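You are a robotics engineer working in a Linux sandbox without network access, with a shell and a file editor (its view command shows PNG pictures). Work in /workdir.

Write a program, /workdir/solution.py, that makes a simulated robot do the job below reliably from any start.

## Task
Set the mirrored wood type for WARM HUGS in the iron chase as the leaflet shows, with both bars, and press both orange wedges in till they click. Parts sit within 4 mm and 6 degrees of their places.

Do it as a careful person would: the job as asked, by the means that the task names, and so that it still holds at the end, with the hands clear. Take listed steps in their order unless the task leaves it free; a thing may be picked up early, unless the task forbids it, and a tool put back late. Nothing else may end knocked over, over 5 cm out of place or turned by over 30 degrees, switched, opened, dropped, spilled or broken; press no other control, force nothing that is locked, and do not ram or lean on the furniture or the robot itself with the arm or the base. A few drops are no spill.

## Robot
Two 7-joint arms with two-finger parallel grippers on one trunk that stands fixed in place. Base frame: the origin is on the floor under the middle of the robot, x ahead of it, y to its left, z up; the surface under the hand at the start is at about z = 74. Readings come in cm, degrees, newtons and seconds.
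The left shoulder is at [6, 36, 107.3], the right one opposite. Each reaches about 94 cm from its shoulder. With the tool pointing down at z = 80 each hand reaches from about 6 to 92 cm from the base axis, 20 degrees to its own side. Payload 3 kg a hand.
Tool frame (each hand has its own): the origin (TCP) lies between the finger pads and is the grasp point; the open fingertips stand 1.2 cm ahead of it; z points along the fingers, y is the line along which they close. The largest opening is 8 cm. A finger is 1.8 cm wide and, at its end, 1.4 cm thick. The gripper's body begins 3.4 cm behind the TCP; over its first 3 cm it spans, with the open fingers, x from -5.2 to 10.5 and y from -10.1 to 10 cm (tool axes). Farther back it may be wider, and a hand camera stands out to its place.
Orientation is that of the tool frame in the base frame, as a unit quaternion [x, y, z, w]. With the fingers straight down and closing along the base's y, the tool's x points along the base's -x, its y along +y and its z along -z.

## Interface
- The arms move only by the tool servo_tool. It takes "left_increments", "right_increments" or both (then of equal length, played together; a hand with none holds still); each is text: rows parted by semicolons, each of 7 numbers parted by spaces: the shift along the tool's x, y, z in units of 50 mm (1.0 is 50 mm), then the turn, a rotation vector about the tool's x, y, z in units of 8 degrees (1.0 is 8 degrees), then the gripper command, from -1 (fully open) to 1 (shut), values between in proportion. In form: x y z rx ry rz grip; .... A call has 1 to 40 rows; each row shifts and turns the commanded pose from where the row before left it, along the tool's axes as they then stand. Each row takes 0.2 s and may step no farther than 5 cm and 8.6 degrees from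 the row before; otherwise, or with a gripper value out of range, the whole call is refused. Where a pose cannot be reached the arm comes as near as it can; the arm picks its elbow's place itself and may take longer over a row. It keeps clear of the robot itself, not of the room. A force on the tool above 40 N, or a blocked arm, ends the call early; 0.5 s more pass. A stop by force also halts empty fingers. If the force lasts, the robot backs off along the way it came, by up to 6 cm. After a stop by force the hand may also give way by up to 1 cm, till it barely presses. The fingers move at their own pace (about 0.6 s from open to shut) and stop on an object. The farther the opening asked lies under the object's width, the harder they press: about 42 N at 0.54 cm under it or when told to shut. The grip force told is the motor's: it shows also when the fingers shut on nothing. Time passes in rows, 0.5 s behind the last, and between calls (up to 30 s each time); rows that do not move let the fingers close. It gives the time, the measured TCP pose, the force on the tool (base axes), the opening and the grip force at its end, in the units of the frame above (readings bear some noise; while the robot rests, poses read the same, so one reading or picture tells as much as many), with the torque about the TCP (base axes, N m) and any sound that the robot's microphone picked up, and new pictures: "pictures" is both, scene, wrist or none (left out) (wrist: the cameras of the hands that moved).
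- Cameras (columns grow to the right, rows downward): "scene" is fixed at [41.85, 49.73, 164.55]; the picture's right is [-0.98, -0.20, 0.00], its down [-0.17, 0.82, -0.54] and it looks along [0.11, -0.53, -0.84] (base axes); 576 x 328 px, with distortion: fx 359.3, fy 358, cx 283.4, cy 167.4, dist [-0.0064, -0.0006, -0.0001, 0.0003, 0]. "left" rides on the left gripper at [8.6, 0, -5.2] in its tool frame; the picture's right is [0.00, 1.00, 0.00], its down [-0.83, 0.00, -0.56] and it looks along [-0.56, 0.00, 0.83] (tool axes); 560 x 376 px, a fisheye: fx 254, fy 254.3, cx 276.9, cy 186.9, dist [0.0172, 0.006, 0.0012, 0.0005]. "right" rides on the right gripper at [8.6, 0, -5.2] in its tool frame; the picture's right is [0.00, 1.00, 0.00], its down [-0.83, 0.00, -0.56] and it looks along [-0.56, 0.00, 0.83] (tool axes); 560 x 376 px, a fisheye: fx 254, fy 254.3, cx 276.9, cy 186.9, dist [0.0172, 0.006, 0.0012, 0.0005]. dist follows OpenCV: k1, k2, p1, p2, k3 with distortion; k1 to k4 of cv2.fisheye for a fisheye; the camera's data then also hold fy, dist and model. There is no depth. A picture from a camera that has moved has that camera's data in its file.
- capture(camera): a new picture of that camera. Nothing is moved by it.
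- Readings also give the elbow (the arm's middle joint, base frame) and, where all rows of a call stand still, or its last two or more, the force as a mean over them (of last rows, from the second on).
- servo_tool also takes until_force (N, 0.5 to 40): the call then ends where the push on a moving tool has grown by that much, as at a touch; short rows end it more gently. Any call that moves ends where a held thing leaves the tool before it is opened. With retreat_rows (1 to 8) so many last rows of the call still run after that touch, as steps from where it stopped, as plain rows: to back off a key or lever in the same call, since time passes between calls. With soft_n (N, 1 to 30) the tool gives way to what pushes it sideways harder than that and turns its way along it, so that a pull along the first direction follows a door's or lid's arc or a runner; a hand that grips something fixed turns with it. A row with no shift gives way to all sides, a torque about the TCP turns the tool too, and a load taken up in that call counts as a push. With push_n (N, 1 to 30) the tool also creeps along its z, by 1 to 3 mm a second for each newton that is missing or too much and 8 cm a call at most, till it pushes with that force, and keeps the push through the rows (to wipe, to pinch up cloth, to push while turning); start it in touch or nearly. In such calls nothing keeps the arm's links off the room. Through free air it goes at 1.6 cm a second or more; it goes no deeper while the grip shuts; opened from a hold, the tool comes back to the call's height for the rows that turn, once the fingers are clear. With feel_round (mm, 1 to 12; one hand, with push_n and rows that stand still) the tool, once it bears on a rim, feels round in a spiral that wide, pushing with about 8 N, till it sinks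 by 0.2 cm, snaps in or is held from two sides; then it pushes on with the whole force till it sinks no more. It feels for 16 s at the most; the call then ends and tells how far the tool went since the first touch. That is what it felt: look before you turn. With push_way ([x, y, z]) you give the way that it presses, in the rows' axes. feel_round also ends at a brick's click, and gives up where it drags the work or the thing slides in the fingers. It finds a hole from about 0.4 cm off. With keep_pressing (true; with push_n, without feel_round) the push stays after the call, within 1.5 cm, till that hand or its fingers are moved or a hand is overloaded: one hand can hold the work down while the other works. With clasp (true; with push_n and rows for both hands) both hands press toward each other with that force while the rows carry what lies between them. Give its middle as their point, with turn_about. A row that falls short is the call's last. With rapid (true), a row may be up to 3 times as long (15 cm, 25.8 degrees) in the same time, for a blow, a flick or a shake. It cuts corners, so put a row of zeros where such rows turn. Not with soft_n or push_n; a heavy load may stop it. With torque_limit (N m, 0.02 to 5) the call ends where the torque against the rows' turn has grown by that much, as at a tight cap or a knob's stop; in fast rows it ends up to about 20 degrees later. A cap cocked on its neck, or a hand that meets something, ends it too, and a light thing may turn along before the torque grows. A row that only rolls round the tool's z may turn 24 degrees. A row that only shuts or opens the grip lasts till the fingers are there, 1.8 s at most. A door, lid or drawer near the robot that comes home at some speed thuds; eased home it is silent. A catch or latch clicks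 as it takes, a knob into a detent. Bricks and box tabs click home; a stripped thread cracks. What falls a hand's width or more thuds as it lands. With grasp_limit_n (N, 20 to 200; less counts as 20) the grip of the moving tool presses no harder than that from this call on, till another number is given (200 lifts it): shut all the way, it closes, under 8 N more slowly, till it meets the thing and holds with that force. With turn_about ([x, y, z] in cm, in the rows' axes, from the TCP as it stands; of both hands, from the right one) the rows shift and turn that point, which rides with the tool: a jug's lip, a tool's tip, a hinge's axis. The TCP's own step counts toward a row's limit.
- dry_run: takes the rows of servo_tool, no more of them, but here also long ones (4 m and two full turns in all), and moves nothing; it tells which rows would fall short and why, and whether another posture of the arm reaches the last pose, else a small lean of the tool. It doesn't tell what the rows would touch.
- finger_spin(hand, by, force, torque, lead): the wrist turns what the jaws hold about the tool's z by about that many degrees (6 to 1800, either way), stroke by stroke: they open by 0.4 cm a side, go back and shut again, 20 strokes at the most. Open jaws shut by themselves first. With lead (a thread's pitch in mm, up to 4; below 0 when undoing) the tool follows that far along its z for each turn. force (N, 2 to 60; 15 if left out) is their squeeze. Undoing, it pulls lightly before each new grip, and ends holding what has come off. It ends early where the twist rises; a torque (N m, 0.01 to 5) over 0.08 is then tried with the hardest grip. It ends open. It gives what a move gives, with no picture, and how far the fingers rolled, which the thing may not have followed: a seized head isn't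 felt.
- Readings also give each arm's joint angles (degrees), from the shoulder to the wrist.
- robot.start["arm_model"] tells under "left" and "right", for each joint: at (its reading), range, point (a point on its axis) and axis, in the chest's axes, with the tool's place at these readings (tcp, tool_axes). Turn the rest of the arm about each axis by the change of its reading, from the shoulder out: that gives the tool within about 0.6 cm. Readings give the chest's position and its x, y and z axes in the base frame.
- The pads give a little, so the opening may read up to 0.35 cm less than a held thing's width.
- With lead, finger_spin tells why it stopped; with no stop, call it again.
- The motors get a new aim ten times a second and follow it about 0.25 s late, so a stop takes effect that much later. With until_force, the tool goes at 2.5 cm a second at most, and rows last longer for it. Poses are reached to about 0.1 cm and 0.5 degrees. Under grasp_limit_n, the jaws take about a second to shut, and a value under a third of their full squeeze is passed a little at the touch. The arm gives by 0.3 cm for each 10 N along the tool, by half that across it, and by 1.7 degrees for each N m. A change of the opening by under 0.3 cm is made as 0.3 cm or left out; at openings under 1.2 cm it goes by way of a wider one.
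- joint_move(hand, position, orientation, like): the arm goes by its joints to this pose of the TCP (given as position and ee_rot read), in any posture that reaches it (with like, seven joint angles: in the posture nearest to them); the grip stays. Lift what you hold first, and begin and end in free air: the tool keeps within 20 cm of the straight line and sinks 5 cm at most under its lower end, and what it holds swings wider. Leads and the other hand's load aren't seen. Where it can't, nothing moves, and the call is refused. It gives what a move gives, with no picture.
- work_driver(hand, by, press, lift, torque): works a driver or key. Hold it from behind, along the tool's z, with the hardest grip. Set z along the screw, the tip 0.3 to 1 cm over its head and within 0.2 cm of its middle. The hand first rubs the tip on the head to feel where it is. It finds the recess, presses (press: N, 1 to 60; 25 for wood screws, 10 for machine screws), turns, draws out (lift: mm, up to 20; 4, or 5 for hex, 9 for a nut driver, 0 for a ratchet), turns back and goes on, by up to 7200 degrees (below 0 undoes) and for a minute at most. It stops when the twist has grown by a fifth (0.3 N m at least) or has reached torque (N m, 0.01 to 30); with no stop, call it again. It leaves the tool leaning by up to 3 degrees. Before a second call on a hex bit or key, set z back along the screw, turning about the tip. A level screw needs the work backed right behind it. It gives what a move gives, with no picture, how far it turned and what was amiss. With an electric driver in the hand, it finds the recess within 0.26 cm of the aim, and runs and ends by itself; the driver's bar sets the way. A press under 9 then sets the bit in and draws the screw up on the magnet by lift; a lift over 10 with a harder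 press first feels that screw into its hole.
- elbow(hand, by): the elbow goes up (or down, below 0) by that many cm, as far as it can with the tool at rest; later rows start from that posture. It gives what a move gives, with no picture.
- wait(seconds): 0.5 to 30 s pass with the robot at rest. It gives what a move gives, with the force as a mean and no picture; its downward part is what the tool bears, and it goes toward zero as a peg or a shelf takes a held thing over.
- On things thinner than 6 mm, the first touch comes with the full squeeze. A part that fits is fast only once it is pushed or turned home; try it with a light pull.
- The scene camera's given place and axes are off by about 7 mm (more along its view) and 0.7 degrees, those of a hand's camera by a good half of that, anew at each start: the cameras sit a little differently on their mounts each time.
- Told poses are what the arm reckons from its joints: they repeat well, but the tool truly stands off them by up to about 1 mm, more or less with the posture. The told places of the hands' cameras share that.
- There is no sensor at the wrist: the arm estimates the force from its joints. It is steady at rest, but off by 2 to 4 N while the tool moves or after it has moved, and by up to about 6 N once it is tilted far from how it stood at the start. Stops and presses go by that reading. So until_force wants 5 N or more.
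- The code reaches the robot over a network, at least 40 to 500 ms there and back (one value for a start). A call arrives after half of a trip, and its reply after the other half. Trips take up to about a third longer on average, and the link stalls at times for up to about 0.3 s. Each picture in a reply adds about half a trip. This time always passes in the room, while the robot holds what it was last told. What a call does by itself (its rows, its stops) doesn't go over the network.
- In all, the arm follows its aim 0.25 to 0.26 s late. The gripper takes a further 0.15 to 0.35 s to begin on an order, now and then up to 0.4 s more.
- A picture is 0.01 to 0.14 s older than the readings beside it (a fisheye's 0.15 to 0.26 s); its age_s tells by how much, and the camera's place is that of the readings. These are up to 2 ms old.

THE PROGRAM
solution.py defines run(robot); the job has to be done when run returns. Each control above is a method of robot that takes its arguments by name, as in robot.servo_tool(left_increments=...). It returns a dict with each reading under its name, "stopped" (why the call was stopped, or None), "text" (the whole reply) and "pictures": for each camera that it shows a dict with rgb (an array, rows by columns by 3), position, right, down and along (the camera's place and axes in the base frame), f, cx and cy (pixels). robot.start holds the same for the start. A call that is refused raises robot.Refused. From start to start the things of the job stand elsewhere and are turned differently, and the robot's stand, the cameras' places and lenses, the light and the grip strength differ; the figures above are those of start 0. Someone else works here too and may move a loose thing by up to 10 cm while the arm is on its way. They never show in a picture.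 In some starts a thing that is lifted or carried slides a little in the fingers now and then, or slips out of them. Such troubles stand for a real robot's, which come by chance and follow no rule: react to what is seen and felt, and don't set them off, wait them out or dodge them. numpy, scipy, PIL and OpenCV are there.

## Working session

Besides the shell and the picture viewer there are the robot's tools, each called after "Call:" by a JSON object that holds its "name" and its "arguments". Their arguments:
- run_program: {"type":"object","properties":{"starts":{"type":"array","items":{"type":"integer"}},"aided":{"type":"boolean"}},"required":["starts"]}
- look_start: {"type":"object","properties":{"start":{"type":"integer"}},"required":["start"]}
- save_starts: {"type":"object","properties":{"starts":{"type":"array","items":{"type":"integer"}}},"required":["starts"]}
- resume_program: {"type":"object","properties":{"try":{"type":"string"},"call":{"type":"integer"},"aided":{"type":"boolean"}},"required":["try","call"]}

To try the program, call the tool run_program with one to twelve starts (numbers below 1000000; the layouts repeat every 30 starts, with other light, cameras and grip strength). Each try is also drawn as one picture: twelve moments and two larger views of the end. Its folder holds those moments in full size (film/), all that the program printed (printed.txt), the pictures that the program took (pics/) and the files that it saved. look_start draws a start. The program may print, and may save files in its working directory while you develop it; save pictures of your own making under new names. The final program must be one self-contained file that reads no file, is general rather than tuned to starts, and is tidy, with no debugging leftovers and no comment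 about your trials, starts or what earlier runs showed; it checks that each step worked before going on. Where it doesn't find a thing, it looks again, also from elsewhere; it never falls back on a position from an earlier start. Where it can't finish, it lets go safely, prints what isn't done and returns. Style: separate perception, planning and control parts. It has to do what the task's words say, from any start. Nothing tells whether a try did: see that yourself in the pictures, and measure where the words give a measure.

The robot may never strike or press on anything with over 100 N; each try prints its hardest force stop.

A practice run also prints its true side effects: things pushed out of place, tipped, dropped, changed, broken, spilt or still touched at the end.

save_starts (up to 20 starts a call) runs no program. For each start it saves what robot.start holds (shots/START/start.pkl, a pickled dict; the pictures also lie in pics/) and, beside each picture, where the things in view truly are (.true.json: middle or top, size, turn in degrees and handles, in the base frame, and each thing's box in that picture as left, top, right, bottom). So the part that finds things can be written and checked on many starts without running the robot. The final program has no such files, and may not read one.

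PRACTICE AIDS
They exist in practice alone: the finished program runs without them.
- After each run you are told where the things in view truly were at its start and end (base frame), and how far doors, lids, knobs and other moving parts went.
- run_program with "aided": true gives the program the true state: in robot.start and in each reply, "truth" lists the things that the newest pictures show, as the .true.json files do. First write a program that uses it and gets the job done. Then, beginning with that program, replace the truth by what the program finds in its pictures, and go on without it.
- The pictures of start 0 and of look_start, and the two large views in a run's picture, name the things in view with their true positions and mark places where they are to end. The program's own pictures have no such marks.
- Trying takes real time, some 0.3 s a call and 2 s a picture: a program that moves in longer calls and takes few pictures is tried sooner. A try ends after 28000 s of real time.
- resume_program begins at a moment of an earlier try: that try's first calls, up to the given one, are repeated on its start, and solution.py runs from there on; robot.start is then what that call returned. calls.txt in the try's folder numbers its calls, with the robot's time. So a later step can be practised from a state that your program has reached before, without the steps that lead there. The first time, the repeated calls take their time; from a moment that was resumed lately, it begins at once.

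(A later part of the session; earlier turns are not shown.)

View /workdir/tmp/a.png

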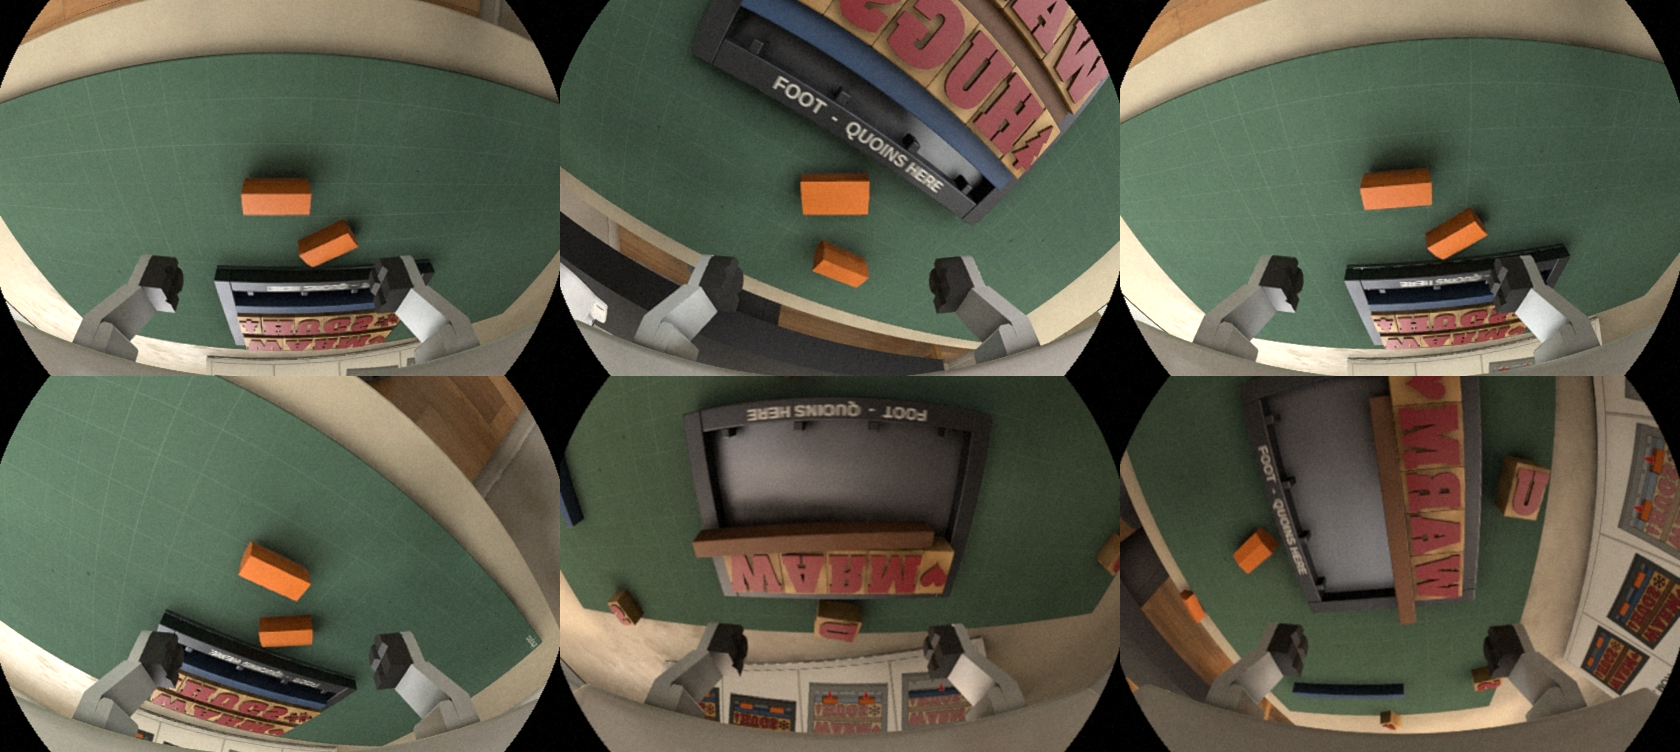

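```bash
cd /workdir && wc -l src/*.py && cat src/00_head.py src/10_geometry.py src/20_kit.py && head -c 1500 src/21_glyphs.py
```

```text
    14 src/00_head.py
   123 src/10_geometry.py
    23 src/20_kit.py
    64 src/21_glyphs.py
   139 src/22_shapes.py
   312 src/30_view.py
    88 src/31_fixtures.py
   247 src/32_parts.py
   169 src/33_bench.py
   356 src/40_plan.py
    45 src/45_debug.py
   112 src/50_control.py
   400 src/60_job.py
  2092 total
"""Sets the wood type for WARM HUGS in the iron chase and locks it with the two wedges.

Lengths are in cm and angles in degrees.  The file has five parts: the geometry of
the kit, perception, planning, control, and the job that ties them together.
"""
import itertools

import cv2
import numpy as np
from numpy.lib.stride_tricks import sliding_window_view
from scipy.optimize import linear_sum_assignment
from scipy.spatial import ConvexHull
from scipy.spatial.transform import Rotation


# =============================================================================
# Geometry
# =============================================================================

X, Y, Z = np.eye(3)


def vec(*values):
    return np.array(values, float)


def unit(v):
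    return v / (np.linalg.norm(v, axis=-1, keepdims=True) + 1e-12)


def turn(axis, angle):
    return Rotation.from_rotvec(np.asarray(axis, float) * np.radians(angle)).as_matrix()


def turn_vector(matrix):
    return Rotation.from_matrix(matrix).as_rotvec(degrees=True)


def angle_between(a, b):
    return float(np.degrees(np.arccos(np.clip(unit(a) @ unit(b), -1, 1))))


def misturn(a, b):
    """The angle between two orientations."""
    return float(np.degrees(np.arccos(np.clip((np.sum(a * b) - 1) / 2, -1, 1))))


def heading(v):
    return float(np.degrees(np.arctan2(v[1], v[0])))


def wrap(angle, period=360):
    return (angle + period / 2) % period - period / 2


def corners(size):
    return np.array(list(itertools.product((-0.5, 0.5), repeat=3))) * size


class Pose:
    """A rigid placement; the columns of R are its axes."""

    def __init__(self, p=(0, 0, 0), R=None):
        self.p = np.array(p, float)
        self.R = np.eye(3) if R is None else np.array(R, float)

    def __matmul__(self, other):
        if isinstance(other, Pose):
            return Pose(self.R @ other.p + self.p, self.R @ other.R)
        return np.asarray(other, float) @ self.R.T + self.p

    def inverse(self):
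        return Pose(-self.R.T @ self.p, self.R.T)

    def shifted(self, by):
        return Pose(self.p + by, self.R)

    def at_height(self, z):
        return Pose((self.p[0], self.p[1], z), self.R)

    def nudged(self, step):
        """Shifted by step[:3] and turned about its origin by step[3:] (radians)."""
        return Pose(self.p + step[:3], Rotation.from_rotvec(step[3:]).as_matrix() @ self.R)


class Box:
    def __init__(self, pose, size):
        self.pose, self.size = pose, np.array(size, float)

    def moved(self, frame):
        return Box(frame @ self.pose, self.size)

    def corners(self):
        return self.pose @ corners(self.size)

    def grown(self, margin):
        return Box(self.pose, self.size + 2 * np.asarray(margin))

    def covers(self, points, margin=0.0):
        """Which of the points lie over or under this box."""
        local = self.pose.inverse() @ points
        return (np.abs(local[..., :2]) < self.size[:2] / 2 + margin).all(-1)

    def blocks(self, eye, points):
        """Which of the points this box hides from the eye."""
        start = (eye - self.pose.p) @ self.pose.R
        way = (points - eye) @ self.pose.R + 1e-9
        a, b = (-self.size / 2 - start) / way, (self.size / 2 - start) / way
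        enter, leave = np.minimum(a, b).max(-1), np.maximum(a, b).min(-1)
        return (enter < leave) & (enter > 0) & (enter < 0.995)


def span(x, y, z):
    """The box between these limits on each axis."""
    limits = np.array([x, y, z], float)
    return Box(Pose(limits.mean(1)), np.ptp(limits, axis=1))


def top_of(box):
    return box.pose.p[2] + box.size[2] / 2


def gap(boxes, others):
    """A lower bound of the distance between two sets of boxes, below zero where they overlap."""
    (here, a, size_a), (there, b, size_b) = (
        [np.array(column) for column in zip(*((box.pose.p, box.pose.R.T, box.size) for box in group))]
        for group in (boxes, others))
    a, b = np.broadcast_arrays(a[:, None], b[None])
    crossed = np.cross(a[:, :, :, None], b[:, :, None]).reshape(*a.shape[:2], 9, 3)
    crossed = np.where(np.linalg.norm(crossed, axis=-1, keepdims=True) > 1e-3, unit(crossed), a[:, :, :1])
    axes = np.concatenate([a, b, crossed], axis=2)
    reach = sum((np.abs(axes @ frame.swapaxes(-1, -2)) * size[..., None, :]).sum(-1)
                for frame, size in ((a, size_a[:, None]), (b, size_b[None]))) / 2
    apart = np.abs((axes * (there[None] - here[:, None])[:, :, None]).sum(-1))
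    return float((apart - reach).max(-1).min())


# =============================================================================
# The kit and the form on the leaflet
#
# A part's x is its width or length, its y points to the head of the form and its z up.
# The chase's origin is the middle of its bed; its x points to the head rail.
# =============================================================================

DEPTH, BODY, RELIEF = 3.6, 2.1, 0.2
BAR = (15.4, 1.2, 1.7)
RAIL, BED, BOARD = 1.2, 0.4, 0.6
TABLE_HEIGHT = 74.0  # roughly, until it has been felt
INNER, OUTER = (5.6, 7.8), (6.9, 9.1)
RIBS = (-6.4, -2.1, 2.1, 6.4)

# The rows from left to right, as the type lies mirrored in the chase, with their widths.
FIRST_ROW = {"heart": 2.2, "M": 3.6, "R": 2.6, "A": 3.0, "W": 4.0}
SECOND_ROW = {"snowflake": 3.2, "S": 2.1, "G": 2.7, "U": 2.5, "H": 2.9, "fir": 2.0}

LEAFLET_SIZE, LEAFLET_LEAN = (42.0, 31.0), 31.0
LEAFLET_PANEL = (8.6, 6.2)
LEAFLET_PANELS = [(14.7, 19.2), (4.7, 19.2), (-5.2, 19.2), (-15.4, 19.2),
                  (14.7, 5.9), (4.7, 5.9), (-5.2, 7.2), (-15.4, 6.5)]

# Outlines of the inked faces, upright, in 0.1 mm from the middle of the block.
GLYPHS = {
    "heart": (
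        "-59,95 -76,86 -88,69 -94,51 -90,18 -65,-24 -11,-86 1,-94 62,-28 83,1 94,32 92,60 78,84 "
        "56,96 44,97 30,93 1,72 -34,95"),
    "M": (
        "-163,145 -167,100 -164,90 -153,78 -151,45 -152,-71 -156,-83 -165,-94 -167,-138 -163,-147 "
        "-147,-151 -69,-151 -55,-143 -52,-97 -64,-80 -67,-59 -66,-27 -60,-10 -50,-33 -20,-143 "
        "-8,-151 21,-151 31,-140 65,-18 72,-7 77,-21 79,-68 63,-100 68,-148 74,-152 152,-152 "
        "161,-146 163,-103 150,-73 148,-1 150,77 163,100 164,135 158,148 137,151 38,151 30,148 "
        "23,138 7,78 -4,57 -13,69 -29,132 -37,147 -57,151 -151,151"),
    "R": (
        "109,146 95,151 -31,149 -62,142 -79,132 -88,122 -102,88 -103,44 -97,21 -81,-11 -97,-35 "
        "-102,-79 -115,-100 -116,-137 -110,-150 -102,-153 -30,-152 -20,-146 -17,-123 -18,-48 "
        "-12,-36 0,-28 8,-30 13,-37 14,-76 -6,-101 -6,-136 -1,-148 10,-152 105,-150 112,-144 "
        "114,-101 101,-79 99,-31 100,73 102,82 112,93 114,103 114,138 / -1,84 10,79 13,69 13,35 "
        "4,25 -5,25 -11,30 -17,47 -14,74 -8,82"),
    "A": (
        "58,148 47,152 -54,151 -66,144 -83,62 -101,4 -113,-56 -120,-76 -131,-89 -136,-103 "
        "-137,-137 -129,-148 -102,-153 -43,-155 -10,-153 5,-144 30,-152 104,-154 123,-152 "
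        "132,-145 133,-94 115,-73 92,35 64,141 / 20,-60 30,-71 23,-85 5,-95 -15,-82 -15,-67 "
        "-10,-61 0,-58 / 4,17 8,15 14,-2 13,-7 2,-
```

```bash
cd /workdir && cat src/22_shapes.py src/30_view.py src/31_fixtures.py
```

```text
def edge_samples(a, b, first, second, step=0.25, margin=0.15):
    """Rows of point, direction and the two faces' normals along the edge from a to b."""
    a, b = np.asarray(a, float), np.asarray(b, float)
    length = np.linalg.norm(b - a)
    count = max(1, int(round((length - 2 * margin) / step)) + 1)
    along = np.linspace(margin, length - margin, count) if count > 1 else vec(length / 2)
    way = (b - a) / length
    return np.hstack([a + along[:, None] * way, np.tile(np.r_[way, first, second], (count, 1))])


def solid_edges(vertices):
    planes = np.unique(ConvexHull(vertices).equations.round(6) + 0.0, axis=0)
    touching = np.abs(vertices @ planes[:, :3].T + planes[:, 3]) < 1e-4
    rows = []
    for i, j in itertools.combinations(range(len(planes)), 2):
        ends = vertices[touching[:, i] & touching[:, j]]
        if len(ends) == 2:
            rows.append(edge_samples(*ends, planes[i, :3], planes[j, :3]))
    return np.vstack(rows)


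def outline_edges(loops, height):
    rows = []
    for index, loop in enumerate(loops):
        after = np.roll(loop, -1, axis=0)
        area = np.sum(loop[:, 0] * after[:, 1] - loop[:, 1] * after[:, 0])
        outward = np.sign(area) * (1 if index == 0 else -1)
        for a, b in zip(loop, after):
            if np.linalg.norm(b - a) > 0.12:
                side = unit(np.cross(np.r_[b - a, 0], Z)) * outward
                rows.append(edge_samples((*a, height), (*b, height), Z, side, 0.2, 0.08))
    return np.vstack(rows)


class Shape:
    """A convex part: its corners, its edges and, on a block, the raised glyph.

    Its twins are the turns that leave it looking the same, its stances the ways it can lie.
    """

    def __init__(self, kind, colour, vertices, twins, stances, glyph=None):
        self.kind, self.colour, self.vertices = kind, colour, vertices
        self.twins, self.stances = [np.eye(3), *twins], [np.eye(3), *stances]
        self.size = np.ptp(vertices, axis=0)
        self.edges = solid_edges(vertices)
        self.solids = [Box(Pose(), self.size)]
        self.loops = []
        if glyph:
            self.loops = [np.array([pair.split(",") for pair in loop.split()], float) / 100
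                          for loop in glyph.split("/")]
            self.outline = outline_edges(self.loops, BODY / 2 + RELIEF)
            limits = zip(self.loops[0].min(0), self.loops[0].max(0))
            self.solids.append(span(*limits, (BODY / 2, BODY / 2 + RELIEF)))

    def solids_at(self, pose):
        return [box.moved(pose) for box in self.solids]

    def resting(self, place, R, ground):
        """The pose with these axes whose lowest corner touches the ground."""
        return Pose((place[0], place[1], ground - (self.vertices @ R.T)[:, 2].min()), R)

    def levelled(self, R):
        """The orientation nearest to R in which the part lies on a level surface."""
        lying = [turn(Z, heading((R @ twin.T @ stance.T)[:, 0])) @ stance @ twin
                 for stance in self.stances for twin in self.twins]
        return min(lying, key=lambda other: misturn(other, R))

    def twin_near(self, pose, R):
        """The same placement, described with the axes that are nearest to R."""
        return Pose(pose.p, min((pose.R @ twin for twin in self.twins), key=lambda other: misturn(other, R)))


ABOUT_FACE, UPSIDE_DOWN = turn(Z, 180), turn(X, 180)
FALLEN = [turn(X, 90), turn(X, -90), turn(Y, 90), turn(Y, -90), UPSIDE_DOWN]
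BLOCKS = {name: Shape("block", "wood", corners((width, DEPTH, BODY)),
                      [ABOUT_FACE] if name in ("H", "snowflake") else [], FALLEN, GLYPHS[name])
          for name, width in {**FIRST_ROW, **SECOND_ROW}.items()}
BARS = {name: Shape("bar", colour, corners(BAR), [ABOUT_FACE, UPSIDE_DOWN, turn(Y, 180)], [turn(X, 90)])
        for name, colour in (("reglet", "brown"), ("foot stick", "blue"))}
WEDGE_CORNERS = np.array([(x, side * half, z) for x in (-1.8, 1.8) for side in (-1, 1)
                          for half, z in ((0.7, 1.0), (0.7, -0.1), (0.4, -1.0))])
WEDGE = Shape("wedge", "orange", WEDGE_CORNERS, [ABOUT_FACE], [turn(X, 90), turn(X, 72), UPSIDE_DOWN])
WEDGES = ["left wedge", "right wedge"]
SHAPES = {**BLOCKS, **BARS, **dict.fromkeys(WEDGES, WEDGE)}


def lay_out_form():
    """Each part's place in the chase, in the order of the leaflet's steps."""
    places, upright = {}, turn(Z, -90)
    head = INNER[0]
    for row, bar in ((FIRST_ROW, "reglet"), (SECOND_ROW, "foot stick")):
        left = INNER[1]
        for name, width in row.items():
            places[name] = Pose((head - DEPTH / 2, left - width / 2, BODY / 2), upright)
            left -= width
        places[bar] = Pose((head - DEPTH - BAR[1] / 2, 0, BAR[2] / 2), upright)
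        head -= DEPTH + BAR[1]
    for name, y in zip(WEDGES, (np.mean(RIBS[2:]), np.mean(RIBS[:2]))):
        places[name] = Pose(((head - INNER[0]) / 2, y, WEDGE.size[2] / 2), upright)
    return places


def chase_model():
    """The solids of the chase and the upper edges of its rails."""
    (ix, iy), (ox, oy) = INNER, OUTER
    solids = [span((-ox, ox), (-oy, oy), (-BED, 0))]
    solids += [span((-ix, 0.6 - ix), (y - 0.25, y + 0.25), (0, RAIL)) for y in RIBS]
    edges = []
    for s in (-1, 1):
        solids += [span((s * ix, s * ox), (-oy, oy), (0, RAIL)),
                   span((-ox, ox), (s * iy, s * oy), (0, RAIL))]
        for x, y, out in ((ox, oy, s), (ix, iy, -s)):
            edges += [edge_samples((s * x, -y, RAIL), (s * x, y, RAIL), Z, out * X, 0.4),
                      edge_samples((-x, s * y, RAIL), (x, s * y, RAIL), Z, out * Y, 0.4)]
    return solids, np.vstack(edges)


PLACES = lay_out_form()
CHASE_SOLIDS, CHASE_EDGES = chase_model()

HAND_BODY = [span((-2.3, 2.3), (-10.2, 10.2), (-11, -3.4)),
             span((2.3, 9.4), (-2.5, 2.5), (-11, -4.8)),
             span((9.4, 11.2), (-2.5, 2.5), (-11, -6.0)),
             span((-5.3, -2.3), (-5, 5), (-11, -4.5)),
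             span((-7, 7), (-7, 7), (-30, -11))]
TIP, FINGER_WIDTH, FINGER_THICKNESS = 1.2, 1.8, 1.4


def finger_solids(opening):
    half = opening / 2
    return [box for s in (-1, 1) for box in (
        span((-FINGER_WIDTH / 2, FINGER_WIDTH / 2), (s * half, s * (half + FINGER_THICKNESS + 0.05)), (-0.6, TIP)),
        span((-1.2, 1.2), (s * (half + 0.3), s * (half + 2.9)), (-3.4, -0.6)))]


def hand_solids(tool, opening):
    return [box.moved(tool) for box in finger_solids(opening) + HAND_BODY]


# =============================================================================
# Perception
# =============================================================================

# Each paint runs along a line of (log red/green, log blue/green), from glare to deep shade.
PAINTS = {
    "ink": [(0.24, -0.06), (1.2, 0.0)],
    "wood": [(0.17, -0.34), (0.26, -0.58), (0.31, -0.9)],
    "brown": [(0.28, -0.27), (0.43, -0.5)],
    "orange": [(0.53, -0.55), (0.6, -0.8), (0.68, -1.3)],
    "blue": [(-0.1, 0.13), (-0.35, 0.33)],
    "green": [(-0.14, -0.15), (-0.22, -0.22), (-0.3, -0.26)],
    "table": [(0.06, -0.14), (0.12, -0.23)],
    "iron": [(-0.01, 0.02), (0.02, -0.03)],
}
CHROMA = np.arange(-1.6, 1.6, 0.02)
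CONTRAST = np.array([[0.33, 0.34, 0.33], [1.2, -1.2, 0], [0.4, 0.4, -0.8]], np.float32)


def paint_tables():
    """For every chromaticity, how likely it is to be each of the paints."""
    grid = np.stack(np.meshgrid(CHROMA, CHROMA, indexing="ij"), -1)
    distance = {}
    for name, line in PAINTS.items():
        stops = np.vstack([np.linspace(a, b, 25) for a, b in zip(line, line[1:])])
        distance[name] = ((grid[:, :, None] - stops) ** 2).sum(-1).min(-1)
    nearest = np.min(list(distance.values()), axis=0)
    odds = {name: np.exp((nearest - d) / (2 * 0.05 ** 2)) for name, d in distance.items()}
    total = sum(odds.values())
    return {name: (value / total).astype(np.float32) for name, value in odds.items()}


PAINT_TABLES = paint_tables()


class Camera:
    """What has been learnt about a hand's camera: how it sits and its colour cast."""

    def __init__(self):
        self.mount = Pose()
        self.cast = np.zeros(2)


class View:
    """One picture of a hand's fisheye camera, with the hand and its load as they stood."""

    def __init__(self, picture, camera, tool, hand, load=()):
        self.lens, self.camera, self.tool, self.hand, self.load = picture, camera, tool, hand, list(load)
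        left, _, right = np.linalg.svd(np.array([picture[k] for k in ("right", "down", "along")]).T)
        self.told = Pose(picture["position"], left @ right)
        raw = picture["rgb"].astype(np.float32)
        self.rgb = cv2.GaussianBlur(raw, (0, 0), 0.6)
        soft = np.log(cv2.GaussianBlur(raw, (0, 0), 1.0) + 4)
        chroma = soft[..., [0, 2]] - soft[..., [1]]
        green = (chroma[..., 0] < -0.12) & (chroma[..., 1] < -0.05) & (raw[..., 1] > 25)
        if green.sum() > 8000:
            camera.cast = np.median(chroma[green], axis=0) - PAINTS["green"][1]
        cells = (chroma - camera.cast - CHROMA[0]) / (CHROMA[1] - CHROMA[0])
        self.cells = tuple(np.moveaxis(np.clip(np.rint(cells), 0, len(CHROMA) - 1), -1, 0).astype(int))
        red, blue = np.moveaxis(self.rgb[..., [0, 2]] * np.exp(-camera.cast), -1, 0)
        redness = (red + blue - 2 * self.rgb[..., 1]) / (self.rgb.mean(-1) + 30)
        self.ink = np.clip(redness + 0.06, 0, None).astype(np.float32)
        self.painted = {}

    @property
    def pose(self):
        return self.told @ self.camera.mount

    def paint(self, *names):
        """How much each pixel looks like one of these paints."""
        if names not in self.painted:
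            self.painted[names] = sum(PAINT_TABLES[name] for name in names)[self.cells]
        return self.painted[names]

    def project(self, points):
        local, k = self.pose.inverse() @ points, self.lens["dist"]
        radius = np.hypot(local[..., 0], local[..., 1]) + 1e-12
        t = np.arctan2(radius, local[..., 2])
        t2 = t * t
        scale = t * (1 + t2 * (k[0] + t2 * (k[1] + t2 * (k[2] + t2 * k[3])))) / radius
        return (local[..., :2] * scale[..., None] * (self.lens["f"], self.lens["fy"])
                + (self.lens["cx"], self.lens["cy"]))

    def shows(self, points, solids=()):
        """Which points are in the picture and hidden neither by the hand nor by the solids."""
        pixels, (rows, columns) = self.project(points), self.ink.shape
        seen = np.linalg.norm(pixels - (self.lens["cx"], self.lens["cy"]), axis=-1) < columns / 2 - 12
        seen &= (pixels[..., 1] > 4) & (pixels[..., 1] < rows - 5)
        eye = self.pose.p
        for box in (*self.hand, *solids):
            seen[seen] = ~box.blocks(eye, points[seen])
        return seen

    def toward(self, point, z):
        """The place at this height that the picture shows where it shows the point."""
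        eye = self.pose.p
        return eye + (point - eye) * (z - eye[2]) / (point[2] - eye[2])

    def detail(self, points):
        """Pixels per cm on a level surface at these points."""
        way = self.pose.p - points
        distance = np.linalg.norm(way, axis=-1)
        return self.lens["f"] / distance * np.sqrt(np.abs(way[..., 2]) / distance)


def read(image, pixels):
    """The image's values at an array of pixel positions."""
    flat = pixels.reshape(len(pixels), -1, 2).astype(np.float32)
    values = cv2.remap(image, flat, None, cv2.INTER_LINEAR)
    return values.reshape(pixels.shape[:-1] + image.shape[2:])


def grid_on(plane, half, scale):
    """Points on a pose's x-y plane, this many to the cm, indexed by x and then y."""
    ticks = [np.arange(-int(h * scale), int(h * scale) + 1) / scale for h in np.broadcast_to(half, 2)]
    x, y = np.meshgrid(*ticks, indexing="ij")
    return plane @ np.stack([x, y, np.zeros_like(x)], -1)


class Chart:
    """A picture redrawn on a plane, without the hand and what lies before or behind the solids."""

    def __init__(self, view, plane, half, scale, solids=()):
        self.scale = scale
        self.points = grid_on(plane, half, scale)
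        self.pixels = view.project(self.points)
        coarse = view.shows(self.points[::2, ::2])
        beyond = 2 * self.points[::2, ::2] - view.pose.p
        for box in solids:
            coarse[coarse] = ~box.blocks(view.pose.p, beyond[coarse])
        self.open = coarse.repeat(2, 0).repeat(2, 1)[:len(self.points), :self.points.shape[1]]

    def __call__(self, image):
        return read(image, self.pixels) * self.open


def disc(diameter):
    return cv2.getStructuringElement(cv2.MORPH_ELLIPSE, (int(diameter) | 1,) * 2)


def patches(mask, opening):
    """The connected parts of a mask once thinner things are removed, largest first."""
    mask = cv2.morphologyEx(mask.astype(np.uint8), cv2.MORPH_OPEN, disc(opening))
    count, labels, stats, _ = cv2.connectedComponentsWithStats(mask)
    order = sorted(range(1, count), key=lambda i: -stats[i, cv2.CC_STAT_AREA])
    return [labels == i for i in order[:25]]


def rectangle_round(points):
    """The smallest level rectangle round the points, with its y along the longer side."""
    middle, sides, angle = cv2.minAreaRect(points[:, :2].astype(np.float32))
    angle = wrap(angle + (90 if sides[0] > sides[1] else 0), 180)
    return Pose((*middle, points[0, 2]), turn(Z, angle)), sorted(sides)


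def correlation(a, b, weight):
    """The weighted correlation of two arrays over their last axis."""
    total = weight.sum(-1, keepdims=True) + 1e-9
    a, b = (v - (v * weight).sum(-1, keepdims=True) / total for v in (a, b))
    return (a * b * weight).sum(-1) / np.sqrt((a * a * weight).sum(-1) * (b * b * weight).sum(-1) + 1e-9)


# --- Fitting a model's edges to a picture ------------------------------------

class Evidence:
    """Edge points found in a picture, each a measure of the model's shift across it."""

    def __init__(self, points, slopes, offsets, weights):
        self.points, self.slopes, self.offsets, self.weights = points, slopes, offsets, weights

    def rows(self, centre):
        """How a shift and a turn about the centre move each edge, in pixels."""
        return np.hstack([self.slopes, np.cross(self.points - centre, self.slopes)])

    def support(self):
        """The share of the visible edges that lie where the model has them."""
        return float((self.weights * np.exp(-0.5 * (self.offsets / 1.2) ** 2)).sum()
                     / max(len(self.weights), 15))


def find_edges(view, pose, edges, reach, solids, kind, paints=None):
    """Searches across the visible edges of a "solid", of its "rim" only, or round a "face".

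    Without paints the face is one of ink.
    """
    points = pose @ edges[:, :3]
    way, first, second = (edges[:, i:i + 3] @ pose.R.T for i in (3, 6, 9))
    ray = unit(view.pose.p - points)
    facing = np.stack([(ray * first).sum(1), (ray * second).sum(1)])
    rim = (facing.max(0) > 0) & (facing.min(0) <= 0)
    seen = {"solid": rim | (facing.min(0) > 0.15), "rim": rim, "face": facing[0] > 0.2}[kind] & view.shows(points, solids)
    if not seen.any():
        return Evidence(points[:0], points[:0], np.zeros(0), np.zeros(0))
    outward = (second if kind == "face" else first + second)[seen]
    points, way, rim = points[seen], way[seen], rim[seen]
    moved = view.project(points + np.vstack([np.zeros(3), np.eye(3) * 1e-3])[:, None])
    pixels, slope = moved[0], np.moveaxis(moved[1:] - moved[0], 0, -1) / 1e-3
    along = unit(np.einsum("nij,nj->ni", slope, way))
    across = along[:, ::-1] * (1, -1)
    across *= np.sign(np.einsum("ni,nij,nj->n", across, slope, outward) + 1e-9)[:, None]

    steps = np.arange(-reach - 3, reach + 3.1, 0.5)
    strip = (pixels[:, None, None] + steps[:, None, None] * across[:, None, None]
             + vec(-1.5, 0, 1.5)[:, None] * along[:, None, None])
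    if paints:
        colour, member = read(view.rgb, strip).mean(2), read(view.paint(*paints), strip).mean(2)
        change = np.linalg.norm((colour[:, 7:-3] - colour[:, 3:-7]) @ CONTRAST.T, axis=2)
        strength = change / (colour.mean((1, 2))[:, None] + 20)
        inside, outside = member[:, :-10], member[:, 10:]
        bounded = np.where(rim[:, None], np.clip(inside - outside, 0, 1), inside * outside)
        trust = 0.1 + 0.9 * (inside if kind == "face" else bounded)
    else:
        ink = read(view.ink, strip).mean(2)
        strength, trust = np.clip(ink[:, 3:-7] - ink[:, 7:-3], 0, None) * 1.5, np.ones((len(ink), 1))
    steps, every = steps[5:-5], np.arange(len(points))
    merit = np.sqrt(strength) * trust * np.exp(-0.5 * (steps / (0.6 * reach)) ** 2)
    peak = (strength[:, 1:-1] >= strength[:, :-2]) & (strength[:, 1:-1] > strength[:, 2:])
    best = (merit[:, 1:-1] * peak).argmax(1) + 1
    before, at, after = (strength[every, best + i] for i in (-1, 0, 1))
    offsets = steps[best] + np.clip(0.25 * (before - after) / (before - 2 * at + after - 1e-9), -0.25, 0.25)
    weights = np.clip(at / 0.12, 0, 1) * np.broadcast_to(trust, strength.shape)[every, best] * peak.any(1)
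    return Evidence(points, np.einsum("ni,nij->nj", across, slope), offsets, weights)


def solve(rows, offsets, weights, reach, stiffness, slack):
    """The robust least-squares step, held by a prior that would like it to be slack."""
    step = np.zeros(rows.shape[1])
    for scale in (1.0, 0.5, 0.3, 0.3):
        robust = weights / (1 + ((offsets - rows @ step) / (scale * reach)) ** 2) ** 2
        step = np.linalg.solve((rows.T * robust) @ rows + stiffness,
                               (rows.T * robust) @ offsets + stiffness @ slack)
    return step


class Prior:
    """Where a thing is expected, and how surely along and about the given axes."""

    def __init__(self, pose, shift, tilt, axes=np.eye(3)):
        self.pose = pose
        frame = np.kron(np.eye(2), axes)
        self.stiffness = frame @ np.diag(np.r_[shift, np.radians(tilt)] ** -2.0) @ frame.T

    def slack(self, pose):
        return np.r_[self.pose.p - pose.p, np.radians(turn_vector(self.pose.R @ pose.R.T))]


def fit(gather, prior, reaches, start=None):
    """Moves a model until its edges lie on the picture's; gives its pose and support."""
    pose = start or prior.pose
    for reach in reaches:
        found = gather(pose, reach)
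        rows = np.vstack([e.rows(pose.p) for e in found])
        offsets, weights = (np.concatenate([getattr(e, k) for e in found]) for k in ("offsets", "weights"))
        pose = pose.nudged(solve(rows, offsets, weights, reach, prior.stiffness, prior.slack(pose)))
    return pose, float(np.mean([e.support() for e in gather(pose, 2)]))


PART_PAINTS = {"wood": ("wood", "brown", "ink"), "brown": ("brown", "orange", "wood"),
               "orange": ("orange", "brown", "ink"), "blue": ("blue",)}
CHASE_PAINTS = ("iron", "table")
CHASE_RIM = solid_edges(corners((2 * OUTER[0], 2 * OUTER[1], RAIL + BED)) + (RAIL - BED) / 2 * Z)[::2]


def fit_part(view, shape, prior, solids, reaches=(8, 5, 3, 2, 2), start=None):
    def gather(pose, reach):
        relief = shape.solids_at(pose)[1:]
        found = [find_edges(view, pose, shape.edges, reach, solids + relief, "solid", PART_PAINTS[shape.colour])]
        if shape.loops and pose.R[:, 2] @ unit(view.pose.p - pose.p) > 0.3:
            found.append(find_edges(view, pose, shape.outline, reach, solids, "face"))
        return found
    return fit(gather, prior, reaches, start)


def chase_edges(view, chase, reach, solids):
    """Far from the fit only the chase's rim against the board is unmistakable."""
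    if reach > 4:
        return find_edges(view, chase, CHASE_RIM, reach, solids, "rim", CHASE_PAINTS)
    return find_edges(view, chase, CHASE_EDGES, reach, solids, "face", CHASE_PAINTS)


def fit_chase(view, chase, solids):
    """The best of the fits from where the chase was and from round about; a shadow can mislead one."""
    prior = Prior(chase, (0.5, 0.5, 0.03), (0.1, 0.1, 3))

    def fitted(shift, reaches):
        return fit(lambda pose, reach: [chase_edges(view, pose, reach, solids)], prior, reaches, chase.shifted(shift))

    fine = (4, 3, 2, 2)
    stayed = fitted(0, fine)
    shifts = [way * step for way in (X, Y) for step in (-0.5, -0.25, 0.25, 0.5)]
    moved = max([fitted(0, (16, 10, 6, *fine))] + [fitted(shift, fine) for shift in shifts], key=lambda f: f[1])
    return moved if moved[1] > stayed[1] + 0.04 else stayed


def calibrate(views, chase, height_doubt):
    """Fits a camera's mount together with the chase that its views show."""
    camera = views[0].camera
    prior = Prior(chase, (2, 2, height_doubt), (0.02, 0.02, 10))
    mount_prior = Prior(Pose(), (0.3, 0.3, 0.3), (0.35, 0.35, 0.35))
    stiffness = np.zeros((12, 12))
    stiffness[:6, :6], stiffness[6:, 6:] = prior.stiffness, mount_prior.stiffness
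    for reach in (24, 16, 10, 6, 4, 3, 2, 2):
        found = [chase_edges(view, chase, reach, []) for view in views]
        rows = np.vstack([np.hstack([e.rows(chase.p), -e.rows(view.pose.p) @ np.kron(np.eye(2), view.told.R)])
                          for e, view in zip(found, views)])
        offsets, weights = (np.concatenate([getattr(e, k) for e in found]) for k in ("offsets", "weights"))
        slack = np.r_[prior.slack(chase), mount_prior.slack(camera.mount)]
        step = solve(rows, offsets, weights * 0.2, reach, stiffness, slack)
        chase, camera.mount = chase.nudged(step[:6]), camera.mount.nudged(step[6:])
    return chase, float(np.mean([e.support() for e in found]))


# --- The board, the chase and the leaflet ------------------------------------

def mosaic(views, height, paints):
    """How much the table's places look like these paints, taken from all the views."""
    total, weight = 0, 1e-6
    for view in views:
        chart = Chart(view, Pose((60, 0, height)), (45, 70), 2)
        share = view.detail(chart.points) ** 4 * chart.open
        total, weight = total + share * chart(view.paint(*paints)), weight + share
    return chart, total / weight


def find_board(views, height):
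    chart, green = mosaic(views, height, ["green"])
    found = patches(green > 0.5, 5)
    if not found or found[0].sum() < 600 * chart.scale ** 2:
        return None
    pose, sides = rectangle_round(chart.points[found[0]])
    return Box(pose.shifted(-BOARD / 2 * Z), (sides[0] + 0.5, sides[1] + 0.5, BOARD))


def find_table(views, board):
    """The table round the board, as far as its front edge; the floor beyond is wooden."""
    foot = board.pose.shifted(-BOARD / 2 * Z)
    chart, floor = mosaic(views, foot.p[2], ("brown", "wood", "orange"))
    x, y, _ = np.moveaxis(foot.inverse() @ chart.points, -1, 0)
    front = -board.size[0] / 2
    beside = np.abs(y) < board.size[1] / 2 - 5
    while front > -board.size[0] / 2 - 8 and floor[beside & (np.abs(x - front + 0.5) < 0.3)].mean() < 0.5:
        front -= 0.25
    side = board.size[1] / 2 + 15
    return span((front - 0.25, board.size[0] / 2 + 18), (-side, side), (-10, 0)).moved(foot)


def rectangle_filter(half, yaw, scale, width):
    """A kernel that is one on a turned rectangle."""
    points = grid_on(Pose(R=turn(Z, -yaw)), width, scale)[..., :2]
    return np.clip((half - np.abs(points)) * scale + 0.5, 0, 1).prod(-1).astype(np.float32)


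def find_chase(views, board):
    """The grey frame with the green board round it; its foot is the side towards the robot."""
    top = board.pose.p[2] + BOARD / 2
    chart, grey = mosaic(views, top + 1.2, ["iron"])
    green = mosaic(views, top + 1.2, ["green"])[1]
    best = (0.9, None)
    for yaw in range(-40, 41, 4):
        inner, outer, near, far = (rectangle_filter(half, yaw, chart.scale, 14) for half in (
            vec(*INNER), vec(*OUTER), vec(*OUTER) + 0.5, vec(*OUTER) + 2))
        score = sum(cv2.filter2D(image.astype(np.float32), -1, ring / ring.sum())
                    for image, ring in ((grey - green, outer - inner), (green - grey, far - near)))
        if score.max() > best[0]:
            place = chart.points.reshape(-1, 3)[score.argmax()]
            best = (score.max(), Pose(place, turn(Z, yaw)).at_height(top + BED))
    return best[1]


def find_leaflet(views, board):
    """Matches the leaflet's dark panels on planes that lean behind the board."""
    width, height = LEAFLET_SIZE
    pattern = grid_on(Pose((13, 0, 0)), (12, width / 2 - 1), 1.5)
    dark = sum((np.abs(pattern[..., :2] - (up, left)) < np.array(LEAFLET_PANEL[::-1]) / 2).all(-1)
               for left, up in LEAFLET_PANELS).astype(np.float32)
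    dark = cv2.GaussianBlur(dark, (0, 0), 0.7)
    shade = [-np.log(cv2.GaussianBlur(view.rgb.mean(-1), (0, 0), 2) + 20) for view in views]
    foot = board.pose.shifted(-BOARD / 2 * Z)

    def match(back, yaw):
        sheet = foot @ Pose((back, 0, 0), turn(Z, yaw) @ turn(Y, LEAFLET_LEAN - 90))
        score = weight = 0
        for view, image in zip(views, shade):
            chart = Chart(view, sheet @ Pose((13, 0, 0)), (12, width / 2 + 17), 1.5)
            values, seen = (np.moveaxis(sliding_window_view(a, dark.shape[1], axis=1), 1, 0).reshape(-1, dark.size)
                            for a in (chart(image), chart.open))
            score, weight = score + correlation(values, dark.ravel(), seen) * seen.sum(1), weight + seen.sum(1)
        score = score / np.maximum(weight, dark.size / 2)
        side = (score.argmax() - (len(score) - 1) / 2) / 1.5
        return score.max(), back, yaw, sheet @ Pose((0, side, 0))

    def best(backs, yaws):
        return max((match(back, yaw) for back in backs for yaw in yaws), key=lambda m: m[0])

    _, back, yaw, _ = best(board.size[0] / 2 + np.arange(0, 15, 1.5), (-12, -6, 0, 6, 12))
    score, _, _, sheet = best(back + np.arange(-1.2, 1.3, 0.4), yaw + np.arange(-4.5, 5, 1.5))
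    thickness = 10
    return Box(sheet @ Pose((height / 2, 0, -thickness / 2)), (height, width, thickness)) if score > 0.4 else None
```

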